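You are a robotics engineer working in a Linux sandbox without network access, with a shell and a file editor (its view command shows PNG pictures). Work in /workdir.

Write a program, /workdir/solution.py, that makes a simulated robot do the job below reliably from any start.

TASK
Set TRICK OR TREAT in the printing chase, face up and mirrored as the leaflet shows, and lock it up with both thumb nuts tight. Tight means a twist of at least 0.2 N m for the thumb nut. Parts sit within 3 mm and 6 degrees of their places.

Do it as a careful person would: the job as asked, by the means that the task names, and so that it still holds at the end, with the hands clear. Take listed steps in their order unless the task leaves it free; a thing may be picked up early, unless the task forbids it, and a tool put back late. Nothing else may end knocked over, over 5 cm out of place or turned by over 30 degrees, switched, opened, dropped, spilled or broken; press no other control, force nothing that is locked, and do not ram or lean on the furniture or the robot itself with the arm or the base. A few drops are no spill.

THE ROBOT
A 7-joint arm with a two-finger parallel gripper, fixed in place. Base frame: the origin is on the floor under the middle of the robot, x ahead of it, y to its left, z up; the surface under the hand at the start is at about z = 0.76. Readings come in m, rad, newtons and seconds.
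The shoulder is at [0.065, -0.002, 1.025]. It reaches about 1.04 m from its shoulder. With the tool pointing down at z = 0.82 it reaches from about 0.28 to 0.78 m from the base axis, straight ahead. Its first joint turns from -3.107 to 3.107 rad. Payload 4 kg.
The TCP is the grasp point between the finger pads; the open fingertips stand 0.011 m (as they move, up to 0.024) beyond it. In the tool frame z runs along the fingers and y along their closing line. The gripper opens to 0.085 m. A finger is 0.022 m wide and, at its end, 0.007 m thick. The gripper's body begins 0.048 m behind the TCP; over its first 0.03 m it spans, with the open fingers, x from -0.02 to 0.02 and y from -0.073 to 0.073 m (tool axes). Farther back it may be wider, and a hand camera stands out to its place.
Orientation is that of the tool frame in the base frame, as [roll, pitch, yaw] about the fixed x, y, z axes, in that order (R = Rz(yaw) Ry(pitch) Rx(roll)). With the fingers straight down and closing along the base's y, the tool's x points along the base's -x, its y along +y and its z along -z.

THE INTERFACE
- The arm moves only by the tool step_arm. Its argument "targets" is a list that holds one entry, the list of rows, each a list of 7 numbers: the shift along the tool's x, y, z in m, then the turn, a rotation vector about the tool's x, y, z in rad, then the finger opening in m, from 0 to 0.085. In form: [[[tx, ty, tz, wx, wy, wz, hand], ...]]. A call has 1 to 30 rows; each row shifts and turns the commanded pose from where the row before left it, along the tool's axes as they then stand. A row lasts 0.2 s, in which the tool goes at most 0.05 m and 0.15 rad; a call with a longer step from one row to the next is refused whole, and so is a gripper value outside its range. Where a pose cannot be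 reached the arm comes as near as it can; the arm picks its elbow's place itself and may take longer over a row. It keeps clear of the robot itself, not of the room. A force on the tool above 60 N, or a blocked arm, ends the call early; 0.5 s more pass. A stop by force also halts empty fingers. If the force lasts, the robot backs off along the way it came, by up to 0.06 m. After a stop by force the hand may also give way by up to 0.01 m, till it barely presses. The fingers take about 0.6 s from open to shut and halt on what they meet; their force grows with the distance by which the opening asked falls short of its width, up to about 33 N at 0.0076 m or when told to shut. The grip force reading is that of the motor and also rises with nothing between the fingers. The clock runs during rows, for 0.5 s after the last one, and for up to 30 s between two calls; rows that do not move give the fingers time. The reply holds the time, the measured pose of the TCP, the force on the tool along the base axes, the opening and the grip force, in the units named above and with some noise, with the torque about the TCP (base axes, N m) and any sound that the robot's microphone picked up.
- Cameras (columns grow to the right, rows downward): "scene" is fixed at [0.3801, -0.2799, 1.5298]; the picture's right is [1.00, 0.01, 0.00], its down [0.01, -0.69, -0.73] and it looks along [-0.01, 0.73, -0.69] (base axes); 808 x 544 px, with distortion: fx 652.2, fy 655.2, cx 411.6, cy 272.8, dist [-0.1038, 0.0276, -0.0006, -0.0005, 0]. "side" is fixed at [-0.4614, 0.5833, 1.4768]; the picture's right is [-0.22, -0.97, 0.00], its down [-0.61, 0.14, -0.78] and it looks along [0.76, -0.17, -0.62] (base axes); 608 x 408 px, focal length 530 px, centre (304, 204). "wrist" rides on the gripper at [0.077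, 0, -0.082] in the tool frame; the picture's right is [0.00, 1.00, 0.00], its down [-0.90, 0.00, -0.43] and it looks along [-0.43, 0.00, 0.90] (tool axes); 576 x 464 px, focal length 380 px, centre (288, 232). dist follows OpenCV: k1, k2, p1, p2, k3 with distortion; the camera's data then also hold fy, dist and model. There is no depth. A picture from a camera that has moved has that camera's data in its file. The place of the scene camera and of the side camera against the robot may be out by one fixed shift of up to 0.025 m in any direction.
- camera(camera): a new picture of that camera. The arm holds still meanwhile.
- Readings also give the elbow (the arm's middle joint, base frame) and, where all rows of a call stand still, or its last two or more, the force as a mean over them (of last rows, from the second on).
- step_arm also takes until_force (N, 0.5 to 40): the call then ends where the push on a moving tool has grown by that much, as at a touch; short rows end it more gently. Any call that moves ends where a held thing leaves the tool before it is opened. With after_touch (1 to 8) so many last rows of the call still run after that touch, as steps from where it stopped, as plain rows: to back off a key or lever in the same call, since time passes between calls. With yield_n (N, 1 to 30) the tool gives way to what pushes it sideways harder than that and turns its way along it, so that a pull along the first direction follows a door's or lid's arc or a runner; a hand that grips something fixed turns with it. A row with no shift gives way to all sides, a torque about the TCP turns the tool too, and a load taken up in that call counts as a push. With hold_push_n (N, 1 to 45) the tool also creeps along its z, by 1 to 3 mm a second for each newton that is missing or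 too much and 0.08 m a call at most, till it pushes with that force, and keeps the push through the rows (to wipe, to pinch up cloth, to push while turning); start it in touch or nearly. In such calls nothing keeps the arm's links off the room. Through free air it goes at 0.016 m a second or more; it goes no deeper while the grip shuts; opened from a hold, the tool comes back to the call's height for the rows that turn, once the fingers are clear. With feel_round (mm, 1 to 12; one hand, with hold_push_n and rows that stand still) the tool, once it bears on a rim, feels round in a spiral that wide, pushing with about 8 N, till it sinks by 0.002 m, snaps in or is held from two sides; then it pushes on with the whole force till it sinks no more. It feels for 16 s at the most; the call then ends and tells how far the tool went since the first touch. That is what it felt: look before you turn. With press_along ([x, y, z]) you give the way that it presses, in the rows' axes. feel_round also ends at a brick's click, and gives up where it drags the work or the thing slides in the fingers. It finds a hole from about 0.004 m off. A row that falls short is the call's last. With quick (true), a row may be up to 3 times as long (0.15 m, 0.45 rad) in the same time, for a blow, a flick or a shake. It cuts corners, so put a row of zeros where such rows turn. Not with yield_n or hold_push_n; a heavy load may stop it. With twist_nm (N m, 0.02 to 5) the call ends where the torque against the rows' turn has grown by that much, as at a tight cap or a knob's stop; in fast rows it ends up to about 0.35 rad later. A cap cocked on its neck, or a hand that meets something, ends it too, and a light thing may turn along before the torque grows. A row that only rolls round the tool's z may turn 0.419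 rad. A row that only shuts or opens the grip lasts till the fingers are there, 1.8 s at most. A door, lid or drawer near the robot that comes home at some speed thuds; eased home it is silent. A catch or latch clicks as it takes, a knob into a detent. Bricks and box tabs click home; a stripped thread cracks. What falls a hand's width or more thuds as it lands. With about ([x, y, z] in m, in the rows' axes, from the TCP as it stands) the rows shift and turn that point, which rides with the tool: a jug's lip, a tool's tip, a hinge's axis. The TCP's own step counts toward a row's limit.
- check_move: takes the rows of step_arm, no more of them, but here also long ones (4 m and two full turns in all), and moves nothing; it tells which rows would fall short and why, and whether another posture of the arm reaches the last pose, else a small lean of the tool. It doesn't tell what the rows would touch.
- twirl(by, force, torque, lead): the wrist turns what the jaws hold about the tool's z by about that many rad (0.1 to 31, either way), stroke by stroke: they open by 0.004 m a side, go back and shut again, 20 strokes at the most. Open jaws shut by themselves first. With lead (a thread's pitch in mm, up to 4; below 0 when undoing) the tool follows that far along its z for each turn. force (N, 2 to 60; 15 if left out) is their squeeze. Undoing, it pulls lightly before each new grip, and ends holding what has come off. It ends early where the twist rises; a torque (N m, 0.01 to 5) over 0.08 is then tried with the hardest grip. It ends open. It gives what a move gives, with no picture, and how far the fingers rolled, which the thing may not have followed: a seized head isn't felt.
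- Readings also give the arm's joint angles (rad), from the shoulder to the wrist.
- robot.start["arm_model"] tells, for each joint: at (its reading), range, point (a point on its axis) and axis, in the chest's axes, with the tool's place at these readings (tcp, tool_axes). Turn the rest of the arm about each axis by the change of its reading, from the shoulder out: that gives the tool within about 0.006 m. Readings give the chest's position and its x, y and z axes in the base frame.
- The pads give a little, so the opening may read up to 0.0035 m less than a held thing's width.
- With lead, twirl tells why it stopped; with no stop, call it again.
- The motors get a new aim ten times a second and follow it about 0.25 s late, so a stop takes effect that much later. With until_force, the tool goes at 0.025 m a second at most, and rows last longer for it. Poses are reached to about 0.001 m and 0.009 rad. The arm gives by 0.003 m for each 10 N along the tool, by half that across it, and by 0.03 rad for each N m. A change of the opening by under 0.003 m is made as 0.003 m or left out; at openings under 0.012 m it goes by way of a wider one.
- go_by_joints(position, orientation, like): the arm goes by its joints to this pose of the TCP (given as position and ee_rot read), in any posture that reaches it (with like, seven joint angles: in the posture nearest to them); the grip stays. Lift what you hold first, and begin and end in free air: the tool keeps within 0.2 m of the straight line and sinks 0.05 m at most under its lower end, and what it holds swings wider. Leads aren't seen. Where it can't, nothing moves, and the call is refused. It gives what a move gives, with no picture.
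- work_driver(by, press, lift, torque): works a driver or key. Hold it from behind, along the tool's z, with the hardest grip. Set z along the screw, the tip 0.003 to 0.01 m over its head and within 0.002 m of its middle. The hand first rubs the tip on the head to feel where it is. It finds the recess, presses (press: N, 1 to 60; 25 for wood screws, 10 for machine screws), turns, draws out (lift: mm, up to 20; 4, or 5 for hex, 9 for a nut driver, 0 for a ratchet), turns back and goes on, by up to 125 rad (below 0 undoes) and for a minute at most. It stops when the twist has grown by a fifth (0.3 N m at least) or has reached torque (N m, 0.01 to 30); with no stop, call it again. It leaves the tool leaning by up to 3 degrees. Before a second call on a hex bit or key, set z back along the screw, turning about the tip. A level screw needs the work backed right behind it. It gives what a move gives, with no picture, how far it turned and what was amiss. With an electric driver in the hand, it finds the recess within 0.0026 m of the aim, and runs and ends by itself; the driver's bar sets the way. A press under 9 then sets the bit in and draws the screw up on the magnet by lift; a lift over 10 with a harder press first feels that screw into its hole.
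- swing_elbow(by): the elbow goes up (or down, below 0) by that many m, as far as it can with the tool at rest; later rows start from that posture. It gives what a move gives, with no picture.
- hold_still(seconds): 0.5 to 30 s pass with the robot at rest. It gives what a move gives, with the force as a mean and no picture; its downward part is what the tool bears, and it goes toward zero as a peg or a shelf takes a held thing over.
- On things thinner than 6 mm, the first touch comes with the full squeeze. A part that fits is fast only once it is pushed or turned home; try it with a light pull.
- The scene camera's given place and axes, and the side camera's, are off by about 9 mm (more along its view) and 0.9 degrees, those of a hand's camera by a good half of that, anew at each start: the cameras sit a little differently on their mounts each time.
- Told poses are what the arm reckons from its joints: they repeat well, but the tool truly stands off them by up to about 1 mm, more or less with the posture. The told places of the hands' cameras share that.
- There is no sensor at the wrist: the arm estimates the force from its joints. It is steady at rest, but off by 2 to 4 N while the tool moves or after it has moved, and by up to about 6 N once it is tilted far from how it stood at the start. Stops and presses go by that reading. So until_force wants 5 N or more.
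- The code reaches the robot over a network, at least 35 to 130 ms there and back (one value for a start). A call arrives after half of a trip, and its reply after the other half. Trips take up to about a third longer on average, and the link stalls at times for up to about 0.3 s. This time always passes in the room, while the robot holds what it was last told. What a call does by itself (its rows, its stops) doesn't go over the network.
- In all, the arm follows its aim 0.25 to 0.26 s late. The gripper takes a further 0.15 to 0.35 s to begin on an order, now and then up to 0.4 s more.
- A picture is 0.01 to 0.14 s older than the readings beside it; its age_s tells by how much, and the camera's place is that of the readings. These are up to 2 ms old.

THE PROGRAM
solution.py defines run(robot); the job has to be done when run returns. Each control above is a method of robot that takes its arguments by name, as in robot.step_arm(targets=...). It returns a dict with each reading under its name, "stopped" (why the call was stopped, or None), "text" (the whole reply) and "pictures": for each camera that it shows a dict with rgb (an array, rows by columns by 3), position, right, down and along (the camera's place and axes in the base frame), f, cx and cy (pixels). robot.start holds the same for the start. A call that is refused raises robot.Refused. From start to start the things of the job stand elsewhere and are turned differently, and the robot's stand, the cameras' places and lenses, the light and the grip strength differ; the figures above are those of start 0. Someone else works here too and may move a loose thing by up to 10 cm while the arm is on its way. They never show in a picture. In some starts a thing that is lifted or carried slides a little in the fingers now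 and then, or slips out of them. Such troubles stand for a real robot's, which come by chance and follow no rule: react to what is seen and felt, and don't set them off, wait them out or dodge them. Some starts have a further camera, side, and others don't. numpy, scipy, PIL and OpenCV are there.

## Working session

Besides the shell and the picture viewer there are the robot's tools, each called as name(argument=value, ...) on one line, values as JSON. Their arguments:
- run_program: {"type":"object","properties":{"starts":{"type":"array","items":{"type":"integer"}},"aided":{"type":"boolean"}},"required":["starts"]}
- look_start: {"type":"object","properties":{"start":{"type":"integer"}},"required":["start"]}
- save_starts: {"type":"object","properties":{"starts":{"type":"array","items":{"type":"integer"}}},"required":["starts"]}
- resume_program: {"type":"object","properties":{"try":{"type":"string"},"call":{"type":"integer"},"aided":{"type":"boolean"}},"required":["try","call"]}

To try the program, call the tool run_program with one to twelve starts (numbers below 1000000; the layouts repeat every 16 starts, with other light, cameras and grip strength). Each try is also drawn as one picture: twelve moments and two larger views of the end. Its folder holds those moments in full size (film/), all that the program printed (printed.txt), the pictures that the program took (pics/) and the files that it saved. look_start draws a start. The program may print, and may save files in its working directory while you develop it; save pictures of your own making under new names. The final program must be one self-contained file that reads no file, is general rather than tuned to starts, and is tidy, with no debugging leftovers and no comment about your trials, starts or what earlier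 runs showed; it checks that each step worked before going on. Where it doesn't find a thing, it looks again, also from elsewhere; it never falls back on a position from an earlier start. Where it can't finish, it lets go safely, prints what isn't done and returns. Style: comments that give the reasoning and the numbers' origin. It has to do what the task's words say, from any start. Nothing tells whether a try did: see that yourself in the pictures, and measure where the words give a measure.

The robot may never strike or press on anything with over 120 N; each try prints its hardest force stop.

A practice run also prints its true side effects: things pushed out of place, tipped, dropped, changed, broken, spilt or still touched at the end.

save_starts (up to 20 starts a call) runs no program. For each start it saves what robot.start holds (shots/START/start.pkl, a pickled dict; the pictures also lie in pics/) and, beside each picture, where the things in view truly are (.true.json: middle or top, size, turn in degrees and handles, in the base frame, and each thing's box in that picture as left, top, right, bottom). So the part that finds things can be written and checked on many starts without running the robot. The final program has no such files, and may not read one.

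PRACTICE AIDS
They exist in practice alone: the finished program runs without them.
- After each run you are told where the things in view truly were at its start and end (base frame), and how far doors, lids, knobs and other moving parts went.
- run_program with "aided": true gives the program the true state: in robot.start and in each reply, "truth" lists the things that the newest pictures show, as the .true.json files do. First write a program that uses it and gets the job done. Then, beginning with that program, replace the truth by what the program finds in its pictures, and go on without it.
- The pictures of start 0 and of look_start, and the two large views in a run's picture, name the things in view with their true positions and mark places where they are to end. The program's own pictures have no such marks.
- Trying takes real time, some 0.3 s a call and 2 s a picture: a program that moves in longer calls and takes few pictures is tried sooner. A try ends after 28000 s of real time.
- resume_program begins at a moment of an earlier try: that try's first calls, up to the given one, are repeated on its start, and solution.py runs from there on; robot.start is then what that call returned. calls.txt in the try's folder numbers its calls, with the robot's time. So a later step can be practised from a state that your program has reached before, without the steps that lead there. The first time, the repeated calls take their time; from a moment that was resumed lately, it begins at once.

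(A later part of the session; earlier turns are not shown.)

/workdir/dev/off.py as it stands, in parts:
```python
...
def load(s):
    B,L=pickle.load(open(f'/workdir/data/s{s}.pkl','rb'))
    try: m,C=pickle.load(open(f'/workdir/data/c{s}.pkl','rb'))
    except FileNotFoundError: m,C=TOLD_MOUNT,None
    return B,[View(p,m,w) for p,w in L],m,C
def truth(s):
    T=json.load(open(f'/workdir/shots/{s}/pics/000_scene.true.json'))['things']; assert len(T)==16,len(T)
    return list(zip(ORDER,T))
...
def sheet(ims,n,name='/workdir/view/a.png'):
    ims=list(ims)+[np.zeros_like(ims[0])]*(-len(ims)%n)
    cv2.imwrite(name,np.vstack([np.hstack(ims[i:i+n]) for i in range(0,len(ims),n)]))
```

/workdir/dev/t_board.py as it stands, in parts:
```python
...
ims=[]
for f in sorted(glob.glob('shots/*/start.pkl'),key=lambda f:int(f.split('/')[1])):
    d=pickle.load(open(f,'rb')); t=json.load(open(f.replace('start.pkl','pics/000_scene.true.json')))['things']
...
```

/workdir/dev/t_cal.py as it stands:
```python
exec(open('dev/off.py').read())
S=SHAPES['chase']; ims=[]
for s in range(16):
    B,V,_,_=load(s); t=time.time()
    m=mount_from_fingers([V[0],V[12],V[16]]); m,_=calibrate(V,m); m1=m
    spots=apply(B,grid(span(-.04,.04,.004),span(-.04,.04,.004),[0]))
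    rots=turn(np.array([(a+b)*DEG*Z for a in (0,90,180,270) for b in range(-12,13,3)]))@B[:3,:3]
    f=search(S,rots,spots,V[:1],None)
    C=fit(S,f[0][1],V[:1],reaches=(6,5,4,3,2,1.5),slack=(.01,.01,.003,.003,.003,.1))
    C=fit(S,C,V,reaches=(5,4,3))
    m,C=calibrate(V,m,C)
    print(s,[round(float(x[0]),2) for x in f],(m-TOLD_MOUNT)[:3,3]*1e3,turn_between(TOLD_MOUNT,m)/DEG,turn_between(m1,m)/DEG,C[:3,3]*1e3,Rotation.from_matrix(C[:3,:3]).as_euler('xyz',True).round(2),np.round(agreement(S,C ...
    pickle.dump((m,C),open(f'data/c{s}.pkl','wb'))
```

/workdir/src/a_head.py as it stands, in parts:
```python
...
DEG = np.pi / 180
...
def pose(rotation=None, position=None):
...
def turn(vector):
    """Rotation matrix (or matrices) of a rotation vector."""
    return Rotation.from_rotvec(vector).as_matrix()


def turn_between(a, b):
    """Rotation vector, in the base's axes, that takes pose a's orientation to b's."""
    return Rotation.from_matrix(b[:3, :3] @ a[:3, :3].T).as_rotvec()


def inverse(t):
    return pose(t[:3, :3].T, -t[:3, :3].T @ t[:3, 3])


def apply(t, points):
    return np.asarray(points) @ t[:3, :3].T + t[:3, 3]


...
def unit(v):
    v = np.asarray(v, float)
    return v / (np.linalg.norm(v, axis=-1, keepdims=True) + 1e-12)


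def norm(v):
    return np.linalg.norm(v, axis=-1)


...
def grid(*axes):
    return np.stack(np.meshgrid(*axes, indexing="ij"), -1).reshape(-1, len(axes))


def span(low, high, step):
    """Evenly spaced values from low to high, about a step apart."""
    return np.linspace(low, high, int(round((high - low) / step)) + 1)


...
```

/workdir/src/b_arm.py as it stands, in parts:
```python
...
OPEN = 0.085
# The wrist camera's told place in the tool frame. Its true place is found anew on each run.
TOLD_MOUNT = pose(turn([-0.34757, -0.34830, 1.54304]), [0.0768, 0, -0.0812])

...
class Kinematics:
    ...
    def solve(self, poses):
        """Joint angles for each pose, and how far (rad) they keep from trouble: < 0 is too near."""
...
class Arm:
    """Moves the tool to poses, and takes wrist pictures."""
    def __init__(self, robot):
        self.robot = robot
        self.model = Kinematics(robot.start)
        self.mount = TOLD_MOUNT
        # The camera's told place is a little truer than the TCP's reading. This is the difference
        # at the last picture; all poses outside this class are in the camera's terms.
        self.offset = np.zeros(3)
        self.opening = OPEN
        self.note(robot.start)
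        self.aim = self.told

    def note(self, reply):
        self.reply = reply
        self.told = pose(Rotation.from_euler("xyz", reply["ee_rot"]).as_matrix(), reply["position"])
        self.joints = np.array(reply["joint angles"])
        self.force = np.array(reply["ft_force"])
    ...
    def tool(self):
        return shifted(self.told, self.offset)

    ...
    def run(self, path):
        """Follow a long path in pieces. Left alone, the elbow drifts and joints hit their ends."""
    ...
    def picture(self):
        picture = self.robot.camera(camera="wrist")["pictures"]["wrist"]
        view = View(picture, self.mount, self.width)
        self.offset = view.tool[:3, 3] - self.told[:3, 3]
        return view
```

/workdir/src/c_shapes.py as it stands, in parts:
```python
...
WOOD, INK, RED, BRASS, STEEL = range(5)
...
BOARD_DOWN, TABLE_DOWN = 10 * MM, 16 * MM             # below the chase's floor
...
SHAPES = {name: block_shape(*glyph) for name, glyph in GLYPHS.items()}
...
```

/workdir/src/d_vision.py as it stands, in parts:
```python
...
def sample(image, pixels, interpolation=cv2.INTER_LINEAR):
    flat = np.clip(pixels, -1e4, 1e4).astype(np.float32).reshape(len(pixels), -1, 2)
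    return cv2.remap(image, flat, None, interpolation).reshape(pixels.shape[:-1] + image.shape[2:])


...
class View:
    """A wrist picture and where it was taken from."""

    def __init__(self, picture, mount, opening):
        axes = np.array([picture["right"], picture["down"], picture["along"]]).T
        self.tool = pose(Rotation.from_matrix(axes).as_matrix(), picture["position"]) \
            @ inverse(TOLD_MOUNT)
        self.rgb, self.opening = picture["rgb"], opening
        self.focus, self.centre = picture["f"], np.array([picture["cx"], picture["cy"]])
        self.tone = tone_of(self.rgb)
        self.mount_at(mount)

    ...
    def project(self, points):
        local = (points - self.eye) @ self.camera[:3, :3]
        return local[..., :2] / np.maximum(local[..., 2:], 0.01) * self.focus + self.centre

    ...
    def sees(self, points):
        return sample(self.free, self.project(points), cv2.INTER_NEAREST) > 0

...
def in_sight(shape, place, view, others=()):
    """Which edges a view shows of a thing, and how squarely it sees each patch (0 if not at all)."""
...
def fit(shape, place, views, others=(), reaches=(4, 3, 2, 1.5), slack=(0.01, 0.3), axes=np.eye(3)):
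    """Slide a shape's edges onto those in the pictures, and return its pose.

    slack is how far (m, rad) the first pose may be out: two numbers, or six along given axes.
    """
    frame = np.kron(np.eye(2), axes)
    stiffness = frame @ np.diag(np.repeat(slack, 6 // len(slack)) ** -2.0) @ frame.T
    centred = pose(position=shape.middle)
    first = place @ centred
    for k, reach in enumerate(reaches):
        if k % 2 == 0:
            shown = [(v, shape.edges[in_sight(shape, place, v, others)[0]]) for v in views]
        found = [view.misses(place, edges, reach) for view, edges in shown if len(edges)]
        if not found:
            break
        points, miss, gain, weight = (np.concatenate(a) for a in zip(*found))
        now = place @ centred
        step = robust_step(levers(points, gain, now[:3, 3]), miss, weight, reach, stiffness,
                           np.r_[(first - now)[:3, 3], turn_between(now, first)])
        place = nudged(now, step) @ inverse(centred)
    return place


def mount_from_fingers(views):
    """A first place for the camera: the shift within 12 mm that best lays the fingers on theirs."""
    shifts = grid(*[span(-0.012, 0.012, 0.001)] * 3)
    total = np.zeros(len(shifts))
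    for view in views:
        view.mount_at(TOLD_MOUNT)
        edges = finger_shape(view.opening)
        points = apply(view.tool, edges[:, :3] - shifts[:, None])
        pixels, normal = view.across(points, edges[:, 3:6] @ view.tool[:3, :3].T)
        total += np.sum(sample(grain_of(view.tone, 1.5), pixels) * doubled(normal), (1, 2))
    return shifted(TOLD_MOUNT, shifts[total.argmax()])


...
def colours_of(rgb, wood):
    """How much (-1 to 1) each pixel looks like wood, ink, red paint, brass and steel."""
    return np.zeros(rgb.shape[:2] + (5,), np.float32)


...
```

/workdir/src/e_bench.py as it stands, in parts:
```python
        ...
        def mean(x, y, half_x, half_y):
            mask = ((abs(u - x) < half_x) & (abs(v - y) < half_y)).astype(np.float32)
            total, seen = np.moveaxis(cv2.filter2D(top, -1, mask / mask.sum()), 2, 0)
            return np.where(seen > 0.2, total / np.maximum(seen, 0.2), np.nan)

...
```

View /workdir/view/a.png

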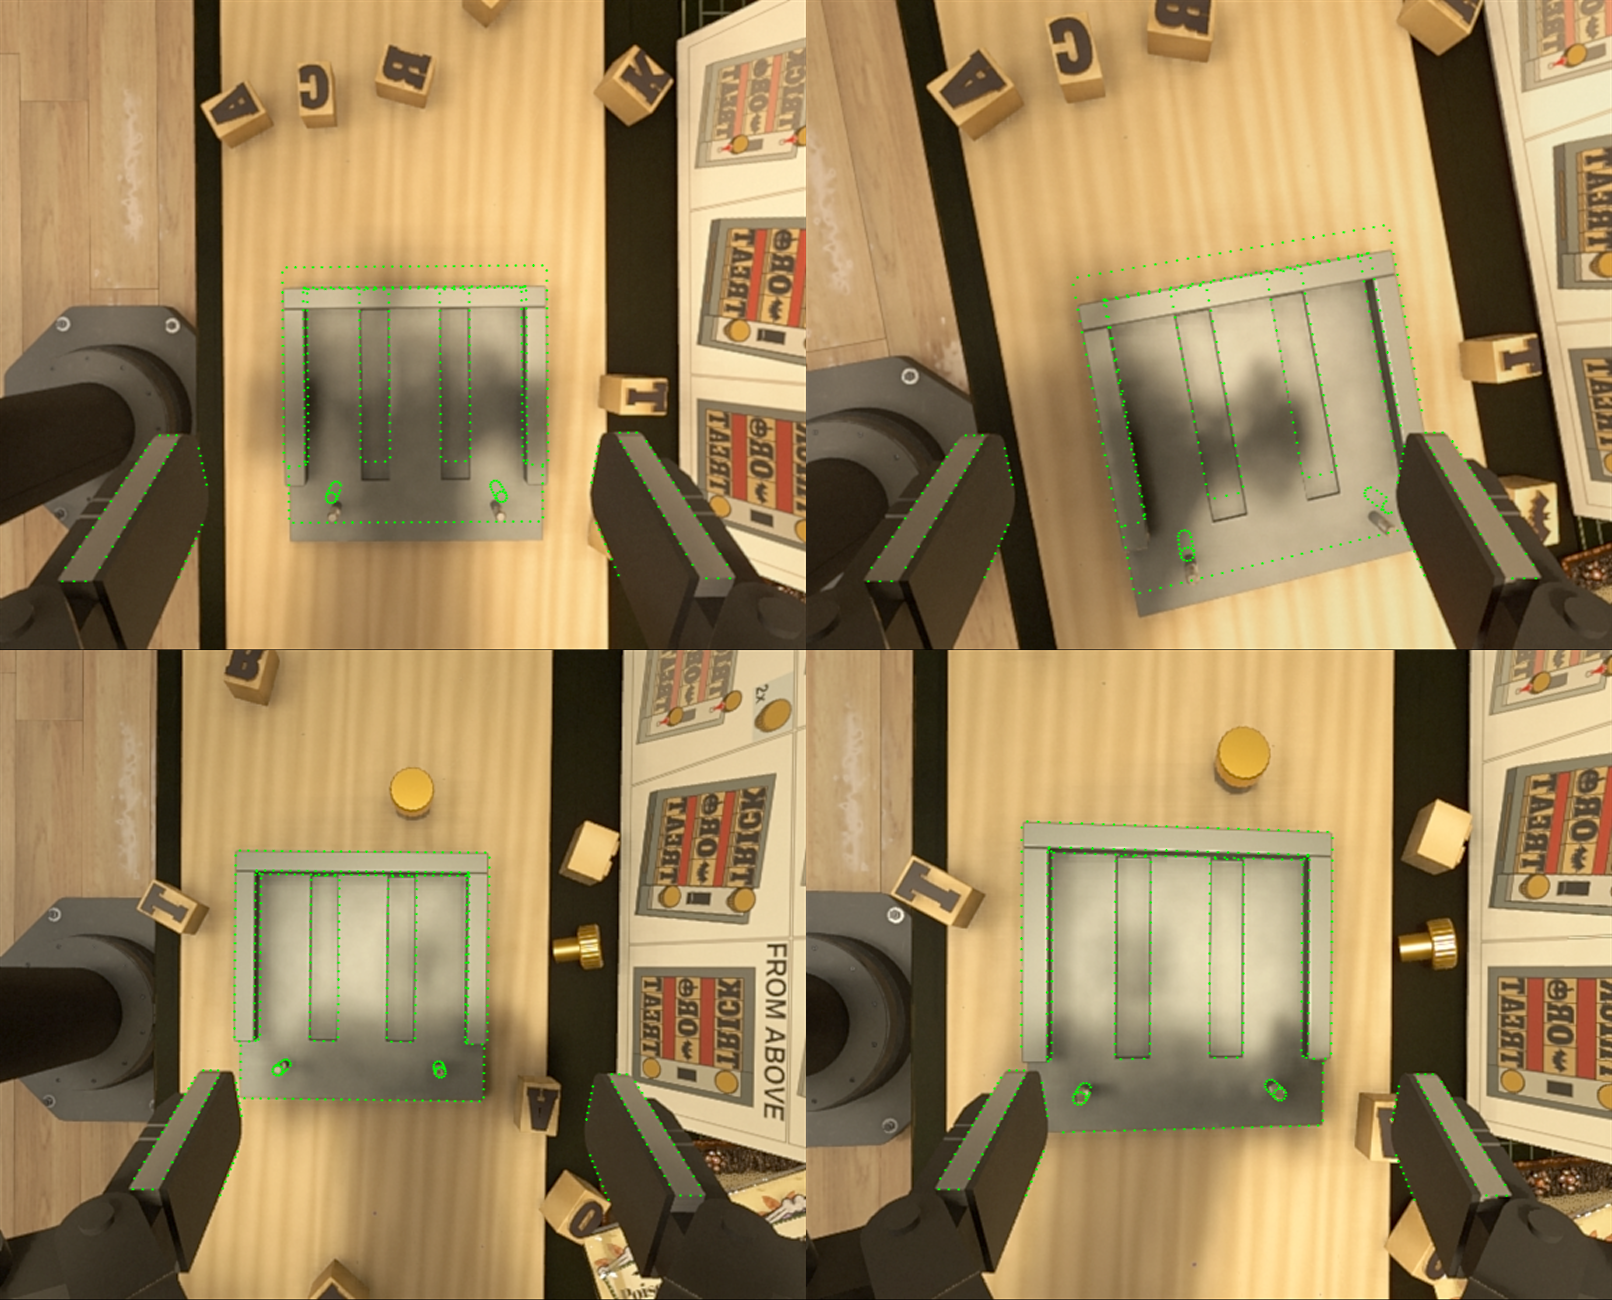

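```bash
cd /workdir && python3 - <<'EOF'
exec(open('dev/off.py').read())
for f in sorted(glob.glob('shots/*/start.pkl'),key=lambda f:int(f.split('/')[1])):
    d=pickle.load(open(f,'rb')); p=d['pictures']['wrist']
    T=pose(Rotation.from_euler('xyz',d['ee_rot']).as_matrix(),d['position'])
    Cm=pose(np.array([p['right'],p['down'],p['along']]).T,p['position']); M=inverse(T)@Cm
    s=int(f.split('/')[1]); extra=''
    if s<16:
        L=open(glob.glob(f'runs/00[89]_start{s}/log.txt')[0]).read().replace('[',' ').replace(']',' ')
        A=np.array([l.split() for l in L.strip().split('\n')],float); B,V,m,C=load(s)
        o=A[:,9:12]; Rm=np.array([v.tool[:3,:3] for v in V])
        J=np.concatenate([Rm,np.tile(np.eye(3)[:,:2],(len(V),1,1))],2).reshape(-1,5); x=np.linalg.solve(J.T@J+.01*np.eye(5),J.T@o.ravel())
        extra=(x.round(2),(o.ravel()-J@x).std().round(2),((m-TOLD_MOUNT)[:3,3]*1e3).round(1))
    print(s,((M-TOLD_MOUNT)[:3,3]*1e3).round(2),(turn_between(TOLD_MOUNT,M)/DEG).round(2),p['f'],*extra)
EOF
```

```text
0 [ 0.3 -0.2  0.1] [-0.18 -0.05 -0.02] 380.0 [-0.21  0.   -0.17 -0.16  0.42] 0.21 [-4.2  4.6 -2.6]
1 [0.3  0.07 0.3 ] [ 0.06 -0.09 -0.05] 380.0 [-0.64  0.19 -0.13 -0.54  0.31] 0.2 [-5.2  0.1  3. ]
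2 [ 0.1  -0.29  0.1 ] [-0.06 -0.09 -0.05] 380.0 [-0.12  0.09 -0.09 -0.13 -0.02] 0.14 [ 3.7 -0.5 -9.3]
3 [ 0.36 -0.46  0.15] [ 0.08  0.02 -0.01] 380.0 [ 0.46 -0.41  0.16  0.43 -0.46] 0.15 [-0.9 -2.9  4.4]
4 [-0.06 -0.02  0.05] [-0.02 -0.07 -0.02] 380.0 [-0.13  0.17  0.02  0.18  0.2 ] 0.17 [ 1.2  5.1 -2.2]
5 [-0.19 -0.02  0.08] [-0.09 -0.06  0.05] 380.0 [-0.1   0.04 -0.06  0.08  0.11] 0.18 [-2.1  1.8  6.8]
6 [-0. -0. -0.] [-0.12 -0.01 -0.02] 380.0 [-0.08  0.1  -0.05 -0.12  0.2 ] 0.13 [-0.2  3.  -4.8]
7 [-0.2   0.14 -0.2 ] [-0.1  -0.14 -0.06] 380.0 [-0.29  0.13 -0.07  0.43  0.14] 0.21 [-0.3 -3.2  4.2]
8 [-0.14 -0.02  0.05] [-0.05 -0.11  0.03] 380.0 [-0.59  0.14 -0.07  0.15  0.53] 0.16 [0.6 1.7 1.3]
9 [-1.26  0.16  2.75] [-0.01 -0.16 -0.  ] 380.0 [-1.33  0.03  2.85  0.16 -0.25] 0.19 [  6.6  -1.3 -10.8]
10 [ 0.26 -0.27  0.25] [-0.07 -0.02 -0.1 ] 380.0 [-0.43  0.3  -0.06 -0.55  0.06] 0.17 [-1.7 -4.6 11.2]
11 [0.2  0.11 0.1 ] [-0.   -0.03 -0.04] 380.0 [ 0.1  -0.27  0.15  0.23  0.01] 0.16 [ -2.3  -1.3 -10.2]
12 [-0.2  -0.61 -0.  ] [-0.1  -0.02 -0.18] 380.0 [ 0.04  0.27  0.08 -0.33 -0.16] 0.17 [-1.6 -0.5  2.3]
13 [ 0.5  -0.02  0.2 ] [ 0.    0.   -0.02] 380.0 [-0.21 -0.15 -0.11 -0.19  0.23] 0.2 [ 0.4  2.6 -0.6]
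14 [-0.1   0.09  0.4 ] [-0.07 -0.03 -0.09] 380.0 [-0.24  0.25 -0.04 -0.05  0.18] 0.16 [ 1.2 -0.3 -4.8]
15 [ 0.3  -0.49  0.2 ] [-0.   -0.1  -0.07] 380.0 [-0.2   0.09  0.04 -0.03 -0.38] 0.17 [ 9.7  1.4 -7.5]
16 [0.2 0.3 0.4] [-0.06 -0.02 -0.03] 380.0
19 [ 0.    0.04 -0.2 ] [ 0.03 -0.05 -0.08] 380.0
22 [0.4  0.19 0.1 ] [0.09 0.01 0.02] 380.0
23 [0.4  0.09 0.3 ] [-0.13 -0.19 -0.1 ] 380.0
25 [0.2  0.39 0.1 ] [-0.02 -0.1  -0.05] 380.0
36 [0.24 0.06 0.25] [ 0.02 -0.05 -0.  ] 380.0
42 [-0.    0.29  0.  ] [ 0.04 -0.12 -0.04] 380.0
46 [-0.16 -0.28  0.25] [-0.11 -0.06  0.05] 380.0
1001 [0.2 0.4 0.1] [-0.08  0.   -0.08] 380.0
20002 [-0.1  -0.16  0.2 ] [-0.07 -0.02 -0.06] 380.0
300013 [0.04 0.16 0.25] [ 0.08 -0.12 -0.17] 380.0
```

```bash
cd /workdir && python3 - <<'EOF'
def sub(f,a,b,n=1):
    s=open(f).read(); assert a in s,(f,a); open(f,'w').write(s.replace(a,b) if n==0 else s.replace(a,b,n))
sub('src/b_arm.py','''# The wrist camera's told place in the tool frame. Its true place is found anew on each run.
TOLD_MOUNT =''','''# The wrist camera's place in the tool frame, by design. Its true place is found on each run.
MOUNT =''')
sub('src/b_arm.py','''        self.mount = TOLD_MOUNT
''','')
sub('src/b_arm.py','''        self.aim = self.told

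    def note''','''        self.aim = self.told
        # The camera may be told as standing a little farther along its own axis.
        told_eye = apply(inverse(self.told @ MOUNT), robot.start["pictures"]["wrist"]["position"])
        self.mount = self.told_mount = MOUNT @ pose(position=told_eye * Z)

    def note''')
sub('src/b_arm.py','View(picture, self.mount, self.width)','View(picture, self.told_mount, self.mount, self.width)')
sub('src/d_vision.py','picture, mount, opening):','picture, told_mount, mount, opening):')
sub('src/d_vision.py','inverse(TOLD_MOUNT)','inverse(told_mount)')
sub('src/d_vision.py','TOLD_MOUNT','MOUNT',0)
sub('src/d_vision.py','within 12 mm','within 18 mm')
sub('src/d_vision.py','span(-0.012, 0.012, 0.001)','span(-0.018, 0.018, 0.0012)')
sub('dev/off.py','m,C=TOLD_MOUNT,None','m,C=MOUNT,None')
sub('dev/off.py','''    return B,[View(p,m,w)''','''    class R: start=pickle.load(open(f'/workdir/shots/{s}/start.pkl','rb'))
    tm=Arm(R).told_mount
    return B,[View(p,tm,m,w)''')
sub('dev/t_cal.py','TOLD_MOUNT','MOUNT',0)
sub('dev/t_cal.py','span(-.04,.04,.004)','span(-.08,.08,.004)',0)
EOF
cat > dev/sub.py <<'EOF'
def sub(f,a,b,n=1):
    s=open(f).read(); assert a in s,(f,a); open(f,'w').write(s.replace(a,b) if n==0 else s.replace(a,b,n))
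def between(f,a,b,new):
    s=open(f).read(); i=s.index(a); j=s.index(b,i) if b else len(s); open(f,'w').write(s[:i]+new+s[j:])
EOF
python3 dev/t_cal.py | sed -n '9,10p'; rm -f view/a.png; cat > dev/t_col.py <<'EOF'
exec(open('dev/off.py').read())
out={k:[] for k in ('woodtop','woodside','ink','red','steel','board')}
for s in range(16):
    B,V,m,C=load(s)
    P=apply(C,np.r_[grid(span(-.25,-.03,.01),span(-.09,.09,.01),[-.01]),grid(span(.16,.38,.01),span(-.09,.09,.01),[-.01])])
    px=np.vstack([sample(v.rgb,v.project(P)[None])[0][v.sees(P)] for v in V]); wood=np.median(px,0); print(s,wood,np.percentile(px[:,0],[5,95]),(px[:,0]>250).mean().round(2))
    def add(k,px): 
        c=np.log((px+6.)/(wood+6)); out[k].append(np.c_[c[:,0],c[:,0]-c[:,1],c[:,1]-c[:,2]])
    add('board',px)
    things=[('chase',C)]
    for k,t in truth(s):
        if t['tilt']<2:
            S=SHAPES[k]; R=turn(t['yaw']*DEG*Z); p=pose(R,np.array(t['centre'])-R@[0,0,t['size'][2]/2]); things.append((k,fit(S,p,V)))
    for k,p in things:
        S=SHAPES[k]
        for v in V[8:]:
            f=in_sight(S,p,v)[1]>0
            if not f.any(): continue
            Q=S.patches[f]; px=sample(v.rgb,v.project(apply(p,Q[:,:3]))[None])[0]
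            if k=='bar': add('red',px)
            elif k=='chase': add('steel',px)
            else: add('ink',px[Q[:,6]==INK]); add('woodtop',px[(Q[:,6]==WOOD)&(Q[:,5]>.5)]); add('woodside',px[(Q[:,6]==WOOD)&(Q[:,5]<.5)])
pickle.dump(out,open('data/col.pkl','wb'))
ims=[]
for ax in ((2,0),(2,1)):
  for k,c in out.items():
    c=np.vstack(c); rg={0:(-3,1),1:(-.5,1.1),2:(-1,1)}
    H=np.histogram2d(c[:,ax[1]],c[:,ax[0]],(250,250),(rg[ax[1]],rg[ax[0]]))[0][::-1]; H=cv2.GaussianBlur(H,(0,0),1)
    im=cv2.applyColorMap((255*(H/H.max())**.35).astype(np.uint8),cv2.COLORMAP_INFERNO); cv2.putText(im,k,(3,14),0,.5,(0,255,0))
    for g in (62,125,187): im[:,g]=90; im[g]=90
    ims.append(im)
sheet(ims,6)
EOF
python3 dev/t_col.py
```

```text
8 [0.37, 0.32, 0.29] [0.658 1.735 1.34 ] [ 0.023 -0.262  0.39 ] [ 0.087 -0.047  0.088] [574.982 194.115 774.748] [ -0.15  -0.17 -90.06] [0.71 0.   4.95] 2.7
9 [0.45, 0.37, 0.36] [  6.507  -1.573 -10.808] [ 0.605 -0.207 -0.231] [0.206 0.021 0.144] [305.692 509.103 775.134] [  0.33   0.03 -45.05] [0.73 0.   5.55] 2.7
0 [152. 114.  66.] [ 93. 201.] 0.0
1 [188. 150.  93.] [105. 253.] 0.08
2 [195. 151.  93.] [113. 255.] 0.13
3 [172. 128.  73.] [111. 222.] 0.0
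4 [214. 160.  94.] [123. 253.] 0.07
5 [215. 158.  91.] [123.5 255. ] 0.16
6 [175. 133.  76.] [ 90. 240.] 0.01
7 [153. 113.  63.] [ 93. 192.] 0.0
8 [220. 167.  95.] [121. 253.] 0.11
9 [199. 155.  89.] [101. 252.] 0.06
10 [202. 152.  88.] [120. 254.] 0.08
11 [186. 141.  85.] [109. 237.] 0.01
12 [175. 127.  72.] [ 87. 226.] 0.01
13 [183. 139.  81.] [ 98. 240.] 0.01
14 [224. 164.  95.] [121. 255.] 0.36
15 [202. 153.  89.] [109.05 254.  ] 0.11
```

View /workdir/view/a.png

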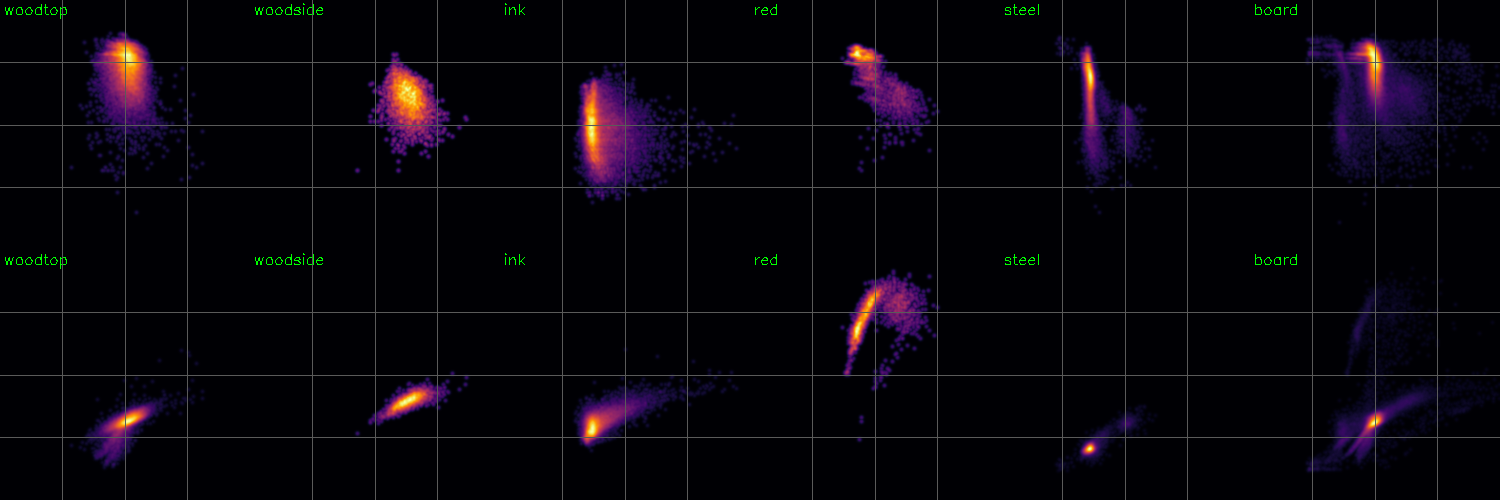

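```bash
cd /workdir && rm -f view/a.png; python3 - <<'EOF'
exec(open('dev/sub.py').read())
between('src/d_vision.py','def colours_of','def features','''def colours_of(rgb, wood):
    """How much (-1 to 1) each pixel looks like wood, ink, red paint, brass and steel.

    Colours are taken as log ratios to the board's, which removes the light's strength and cast.
    The borders lie between the clusters that these materials make in wrist pictures.
    """
    light, green, blue = np.moveaxis(np.log((rgb + 6.0) / (wood + 6)), -1, 0)
    red, yellow = light - green, green - blue
    warm = (light + 2.2 * yellow + 0.78) / 0.4
    lit = (light + 1.6) / 0.3
    return np.clip(np.stack([
        np.minimum.reduce([warm, (0.35 - red) / 0.1, (0.65 - yellow) / 0.15, lit]),
        -warm,
        np.minimum((red - 0.4 * np.maximum(yellow, 0) - 0.25) / 0.1, lit),
        np.minimum.reduce([(yellow + np.maximum(light, 0) - 0.3) / 0.15, (0.4 - red) / 0.1, lit]),
        np.minimum(np.maximum((-0.1 - yellow) / 0.1, -0.3), lit)], -1), -1, 1).astype(np.float32)


''')
EOF
cat >> src/d_vision.py <<'EOF'
def sweep(view, neighbours, floor, ceiling):
    """Surface points of one view: for each textured patch, the height at which others match it."""
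    def halved(v):
        grey = cv2.resize(v.tone[..., 1:].mean(2), None, fx=0.5, fy=0.5, interpolation=cv2.INTER_AREA)
        return grey - 128, cv2.erode(v.free, np.ones((9, 9)))[::2, ::2].copy()

    def mean(image):
        return cv2.blur(image, (5, 5))

    grey, free = halved(view)
    average = mean(grey)
    variance = mean(grey * grey) - average ** 2
    chosen = (variance > 20) & (free > 0)
    others = [(v, *halved(v)) for v in neighbours]
    size = grey.shape[::-1]
    frame = grid([0, size[0]], [0, size[1]]).astype(np.float32) * 0.5 + np.float32(size) / 4
    rays = view.rays(2 * frame + 0.5)
    # Levels evenly spaced in 1 / depth move the picture by the same 0.7 pixels each.
    levels = view.eye[2] - 1 / span(1 / (view.eye[2] - floor), 1 / (view.eye[2] - ceiling), 0.03)
    merit = np.zeros((len(levels), chosen.sum()), np.float32)
    for k, level in enumerate(levels):
        corners = view.eye + rays * (level - view.eye[2]) / rays[:, 2:]
        matches = []
        for other, image, unblocked in others:
            warp = cv2.getPerspectiveTransform(
                (other.project(corners).astype(np.float32) - 0.5) / 2, frame)
            image = cv2.warpPerspective(image, warp, size)
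            seen = cv2.warpPerspective(unblocked, warp, size, flags=cv2.INTER_NEAREST)[chosen]
            level_mean = mean(image)[chosen]
            spread = mean(image * image)[chosen] - level_mean ** 2
            matches.append(seen * (mean(image * grey)[chosen] - level_mean * average[chosen])
                           / np.sqrt((variance[chosen] + 1) * (np.abs(spread) + 1)))
        merit[k] = np.sort(matches, 0)[-min(3, len(others)):].mean(0)
    best = merit.argmax(0)
    rival = np.where(np.abs(np.arange(len(levels))[:, None] - best) > 4, merit, -1).max(0)
    good = (merit.max(0) > 0.75) & (merit.max(0) > rival + 0.12) & (best > 0) & (best < len(levels) - 1)
    rays = view.rays(2 * np.argwhere(chosen)[good, ::-1] + 0.5)
    return view.eye + rays * (levels[best[good], None] - view.eye[2]) / rays[:, 2:]


def stereo(views, table):
    """Points on surfaces above the table's height, each found from two views at least."""
    clouds = []
    for view in views:
        others = sorted((v for v in views if norm(v.eye - view.eye) > 0.03),
                        key=lambda v: norm((v.eye - view.eye) * [1, 1, 2]))[:5]
        clouds.append(sweep(view, others, table - 0.012, view.eye[2] - 0.13))
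    points = np.vstack(clouds)
    source = np.repeat(np.arange(len(views)), [len(c) for c in clouds])
    points, source = points[points[:, 2] > table + 0.004], source[points[:, 2] > table + 0.004]
    kept = np.zeros(len(points), bool)
    for k in np.unique(source):
        near = cKDTree(points[source != k]).query(points[source == k], 3, distance_upper_bound=0.003)[0]
        kept[source == k] = np.isfinite(near[:, 2])
    return points[kept]


EOF
cat > dev/t_st.py <<'EOF'
exec(open('dev/off.py').read())
ims=[]
for s in map(int,sys.argv[1:]):
    B,V,m,C=load(s); t=time.time()
    P=stereo(V,C[2,3]-TABLE_DOWN); print(s,len(P),time.time()-t); np.save(f'data/p{s}.npy',P)
    L=apply(inverse(C),P)+[-.062,0,.016]; L=L[np.argsort(L[:,2])]; im=np.zeros((400,840,3),np.uint8)
    u=(L[:,0]*700+420).astype(int); v=(280-L[:,1]*700).astype(int); ok=(u>=0)&(u<840)&(v>=0)&(v<400)&(L[:,2]>.009)
    col=cv2.applyColorMap((255*np.clip(L[:,2]/.28,0,1)**.5).astype(np.uint8)[None],cv2.COLORMAP_JET)[0]
    im[v[ok],u[ok]]=col[ok]; ims.append(im)
sheet(ims[:6],2)
EOF
python3 dev/t_st.py 0 4 9 13
```

```text
0 80680 20.84938383102417
4 82214 21.32319712638855
9 106887 22.366134643554688
13 91946 21.57728624343872
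```

View /workdir/view/a.png

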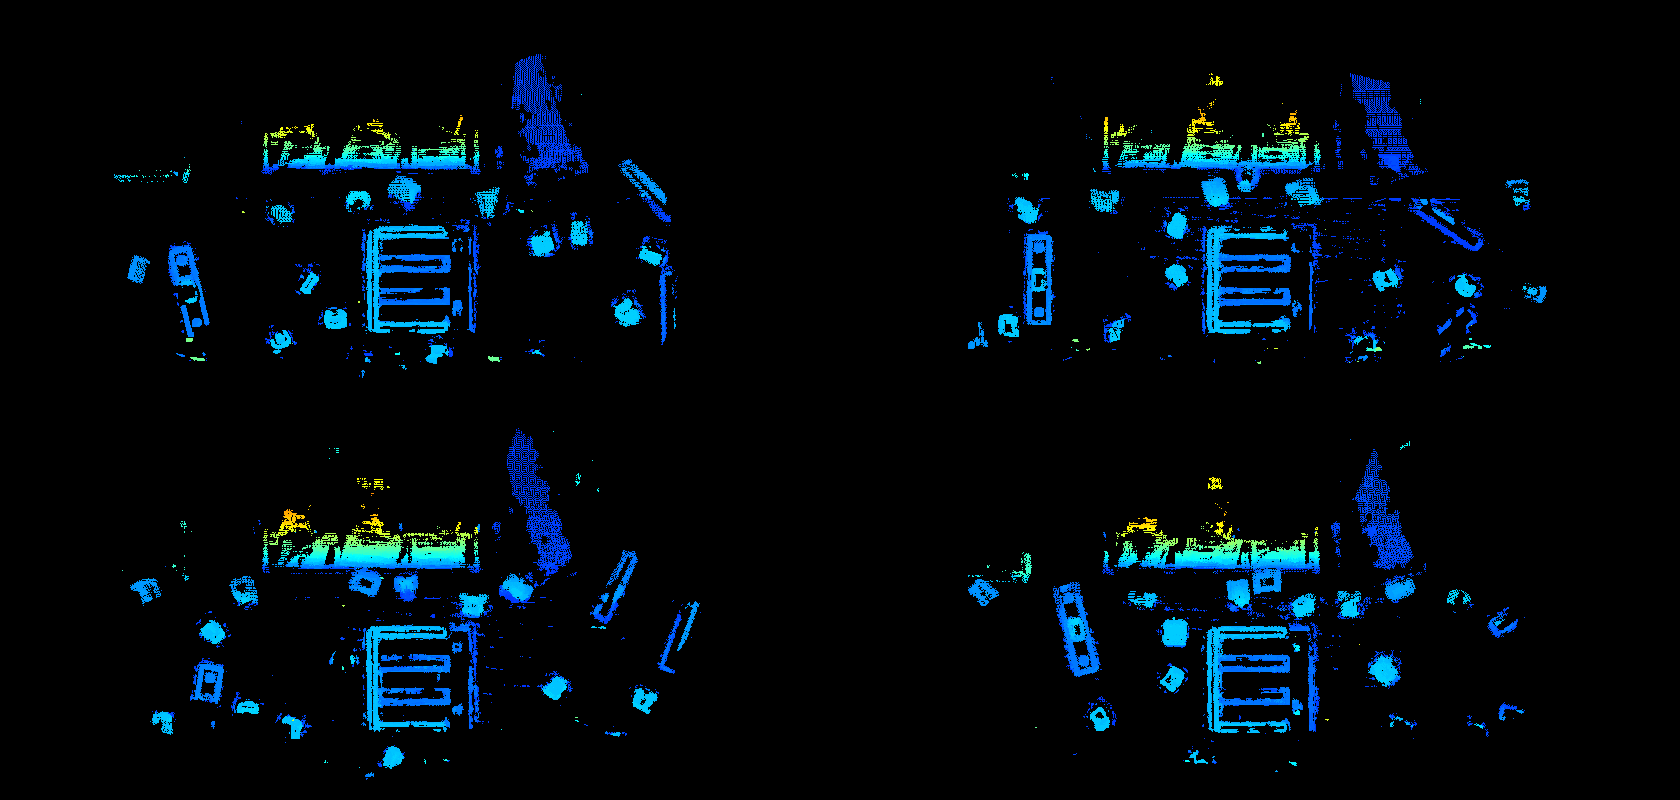

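```bash
cd /workdir && rm -f view/a.png; python3 - <<'EOF'
exec(open('dev/sub.py').read())
f='src/d_vision.py'
sub(f,'''        merit[k] = np.sort(matches, 0)[-min(3, len(others)):].mean(0)
''','''        merit[k] = np.max([np.minimum(matches[a], matches[b]) for a, b in pairs], axis=0)
''')
sub(f,'''    def halved(v):''','''    # A straight edge matches all along itself, so it takes two views that lie in different ways.
    ways = [unit((v.eye - view.eye) * [1, 1, 0]) for v in neighbours]
    pairs = [(a, b) for a, b in itertools.combinations(range(len(ways)), 2)
             if abs(ways[a] @ ways[b]) < 0.9]
    if not pairs:
        return np.zeros((0, 3))

    def halved(v):''')
sub(f,'ceiling), 0.03)','ceiling), 0.035)')
sub(f,'(merit.max(0) > 0.75) & (merit.max(0) > rival + 0.12)','(merit.max(0) > 0.72) & (merit.max(0) > rival + 0.08)')
sub(f,'''    points, source = points[points[:, 2] > table + 0.004], source[points[:, 2] > table + 0.004]
''','')
sub(f,"view.eye[2] - 0.13))","table + 0.09))")
sub(f,"Points on surfaces above the table's height, each","Points on surfaces up to 90 mm above the table, each")
sub('dev/t_st.py',"ims=[]\n","ims=[]\n")
sub('dev/t_st.py',"stereo(V,","stereo(V,")
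sub('dev/t_st.py',"/.28","/.09")
sub('dev/t_st.py',"ims[:6]","ims[:4]")
EOF
(python3 dev/t_st.py 1 2 3 5 6 7 8 10 > /tmp/o1 &  sleep 3; python3 dev/t_st.py 0 4 9 13 11 12 14 15; wait; cat /tmp/o1)
```

```text
0 118639 6.322477579116821
4 115605 6.198452711105347
9 153570 6.169947147369385
13 142093 6.487416744232178
11 115695 6.156084775924683
12 124281 6.734039783477783
14 131029 6.825023889541626
15 141131 6.387557744979858
1 128751 6.916283845901489
2 132895 6.120978355407715
3 122452 6.561464548110962
5 98582 6.772954940795898
6 151403 6.536549091339111
7 122233 6.723711729049683
8 135465 6.788361549377441
10 124504 7.01207160949707
```

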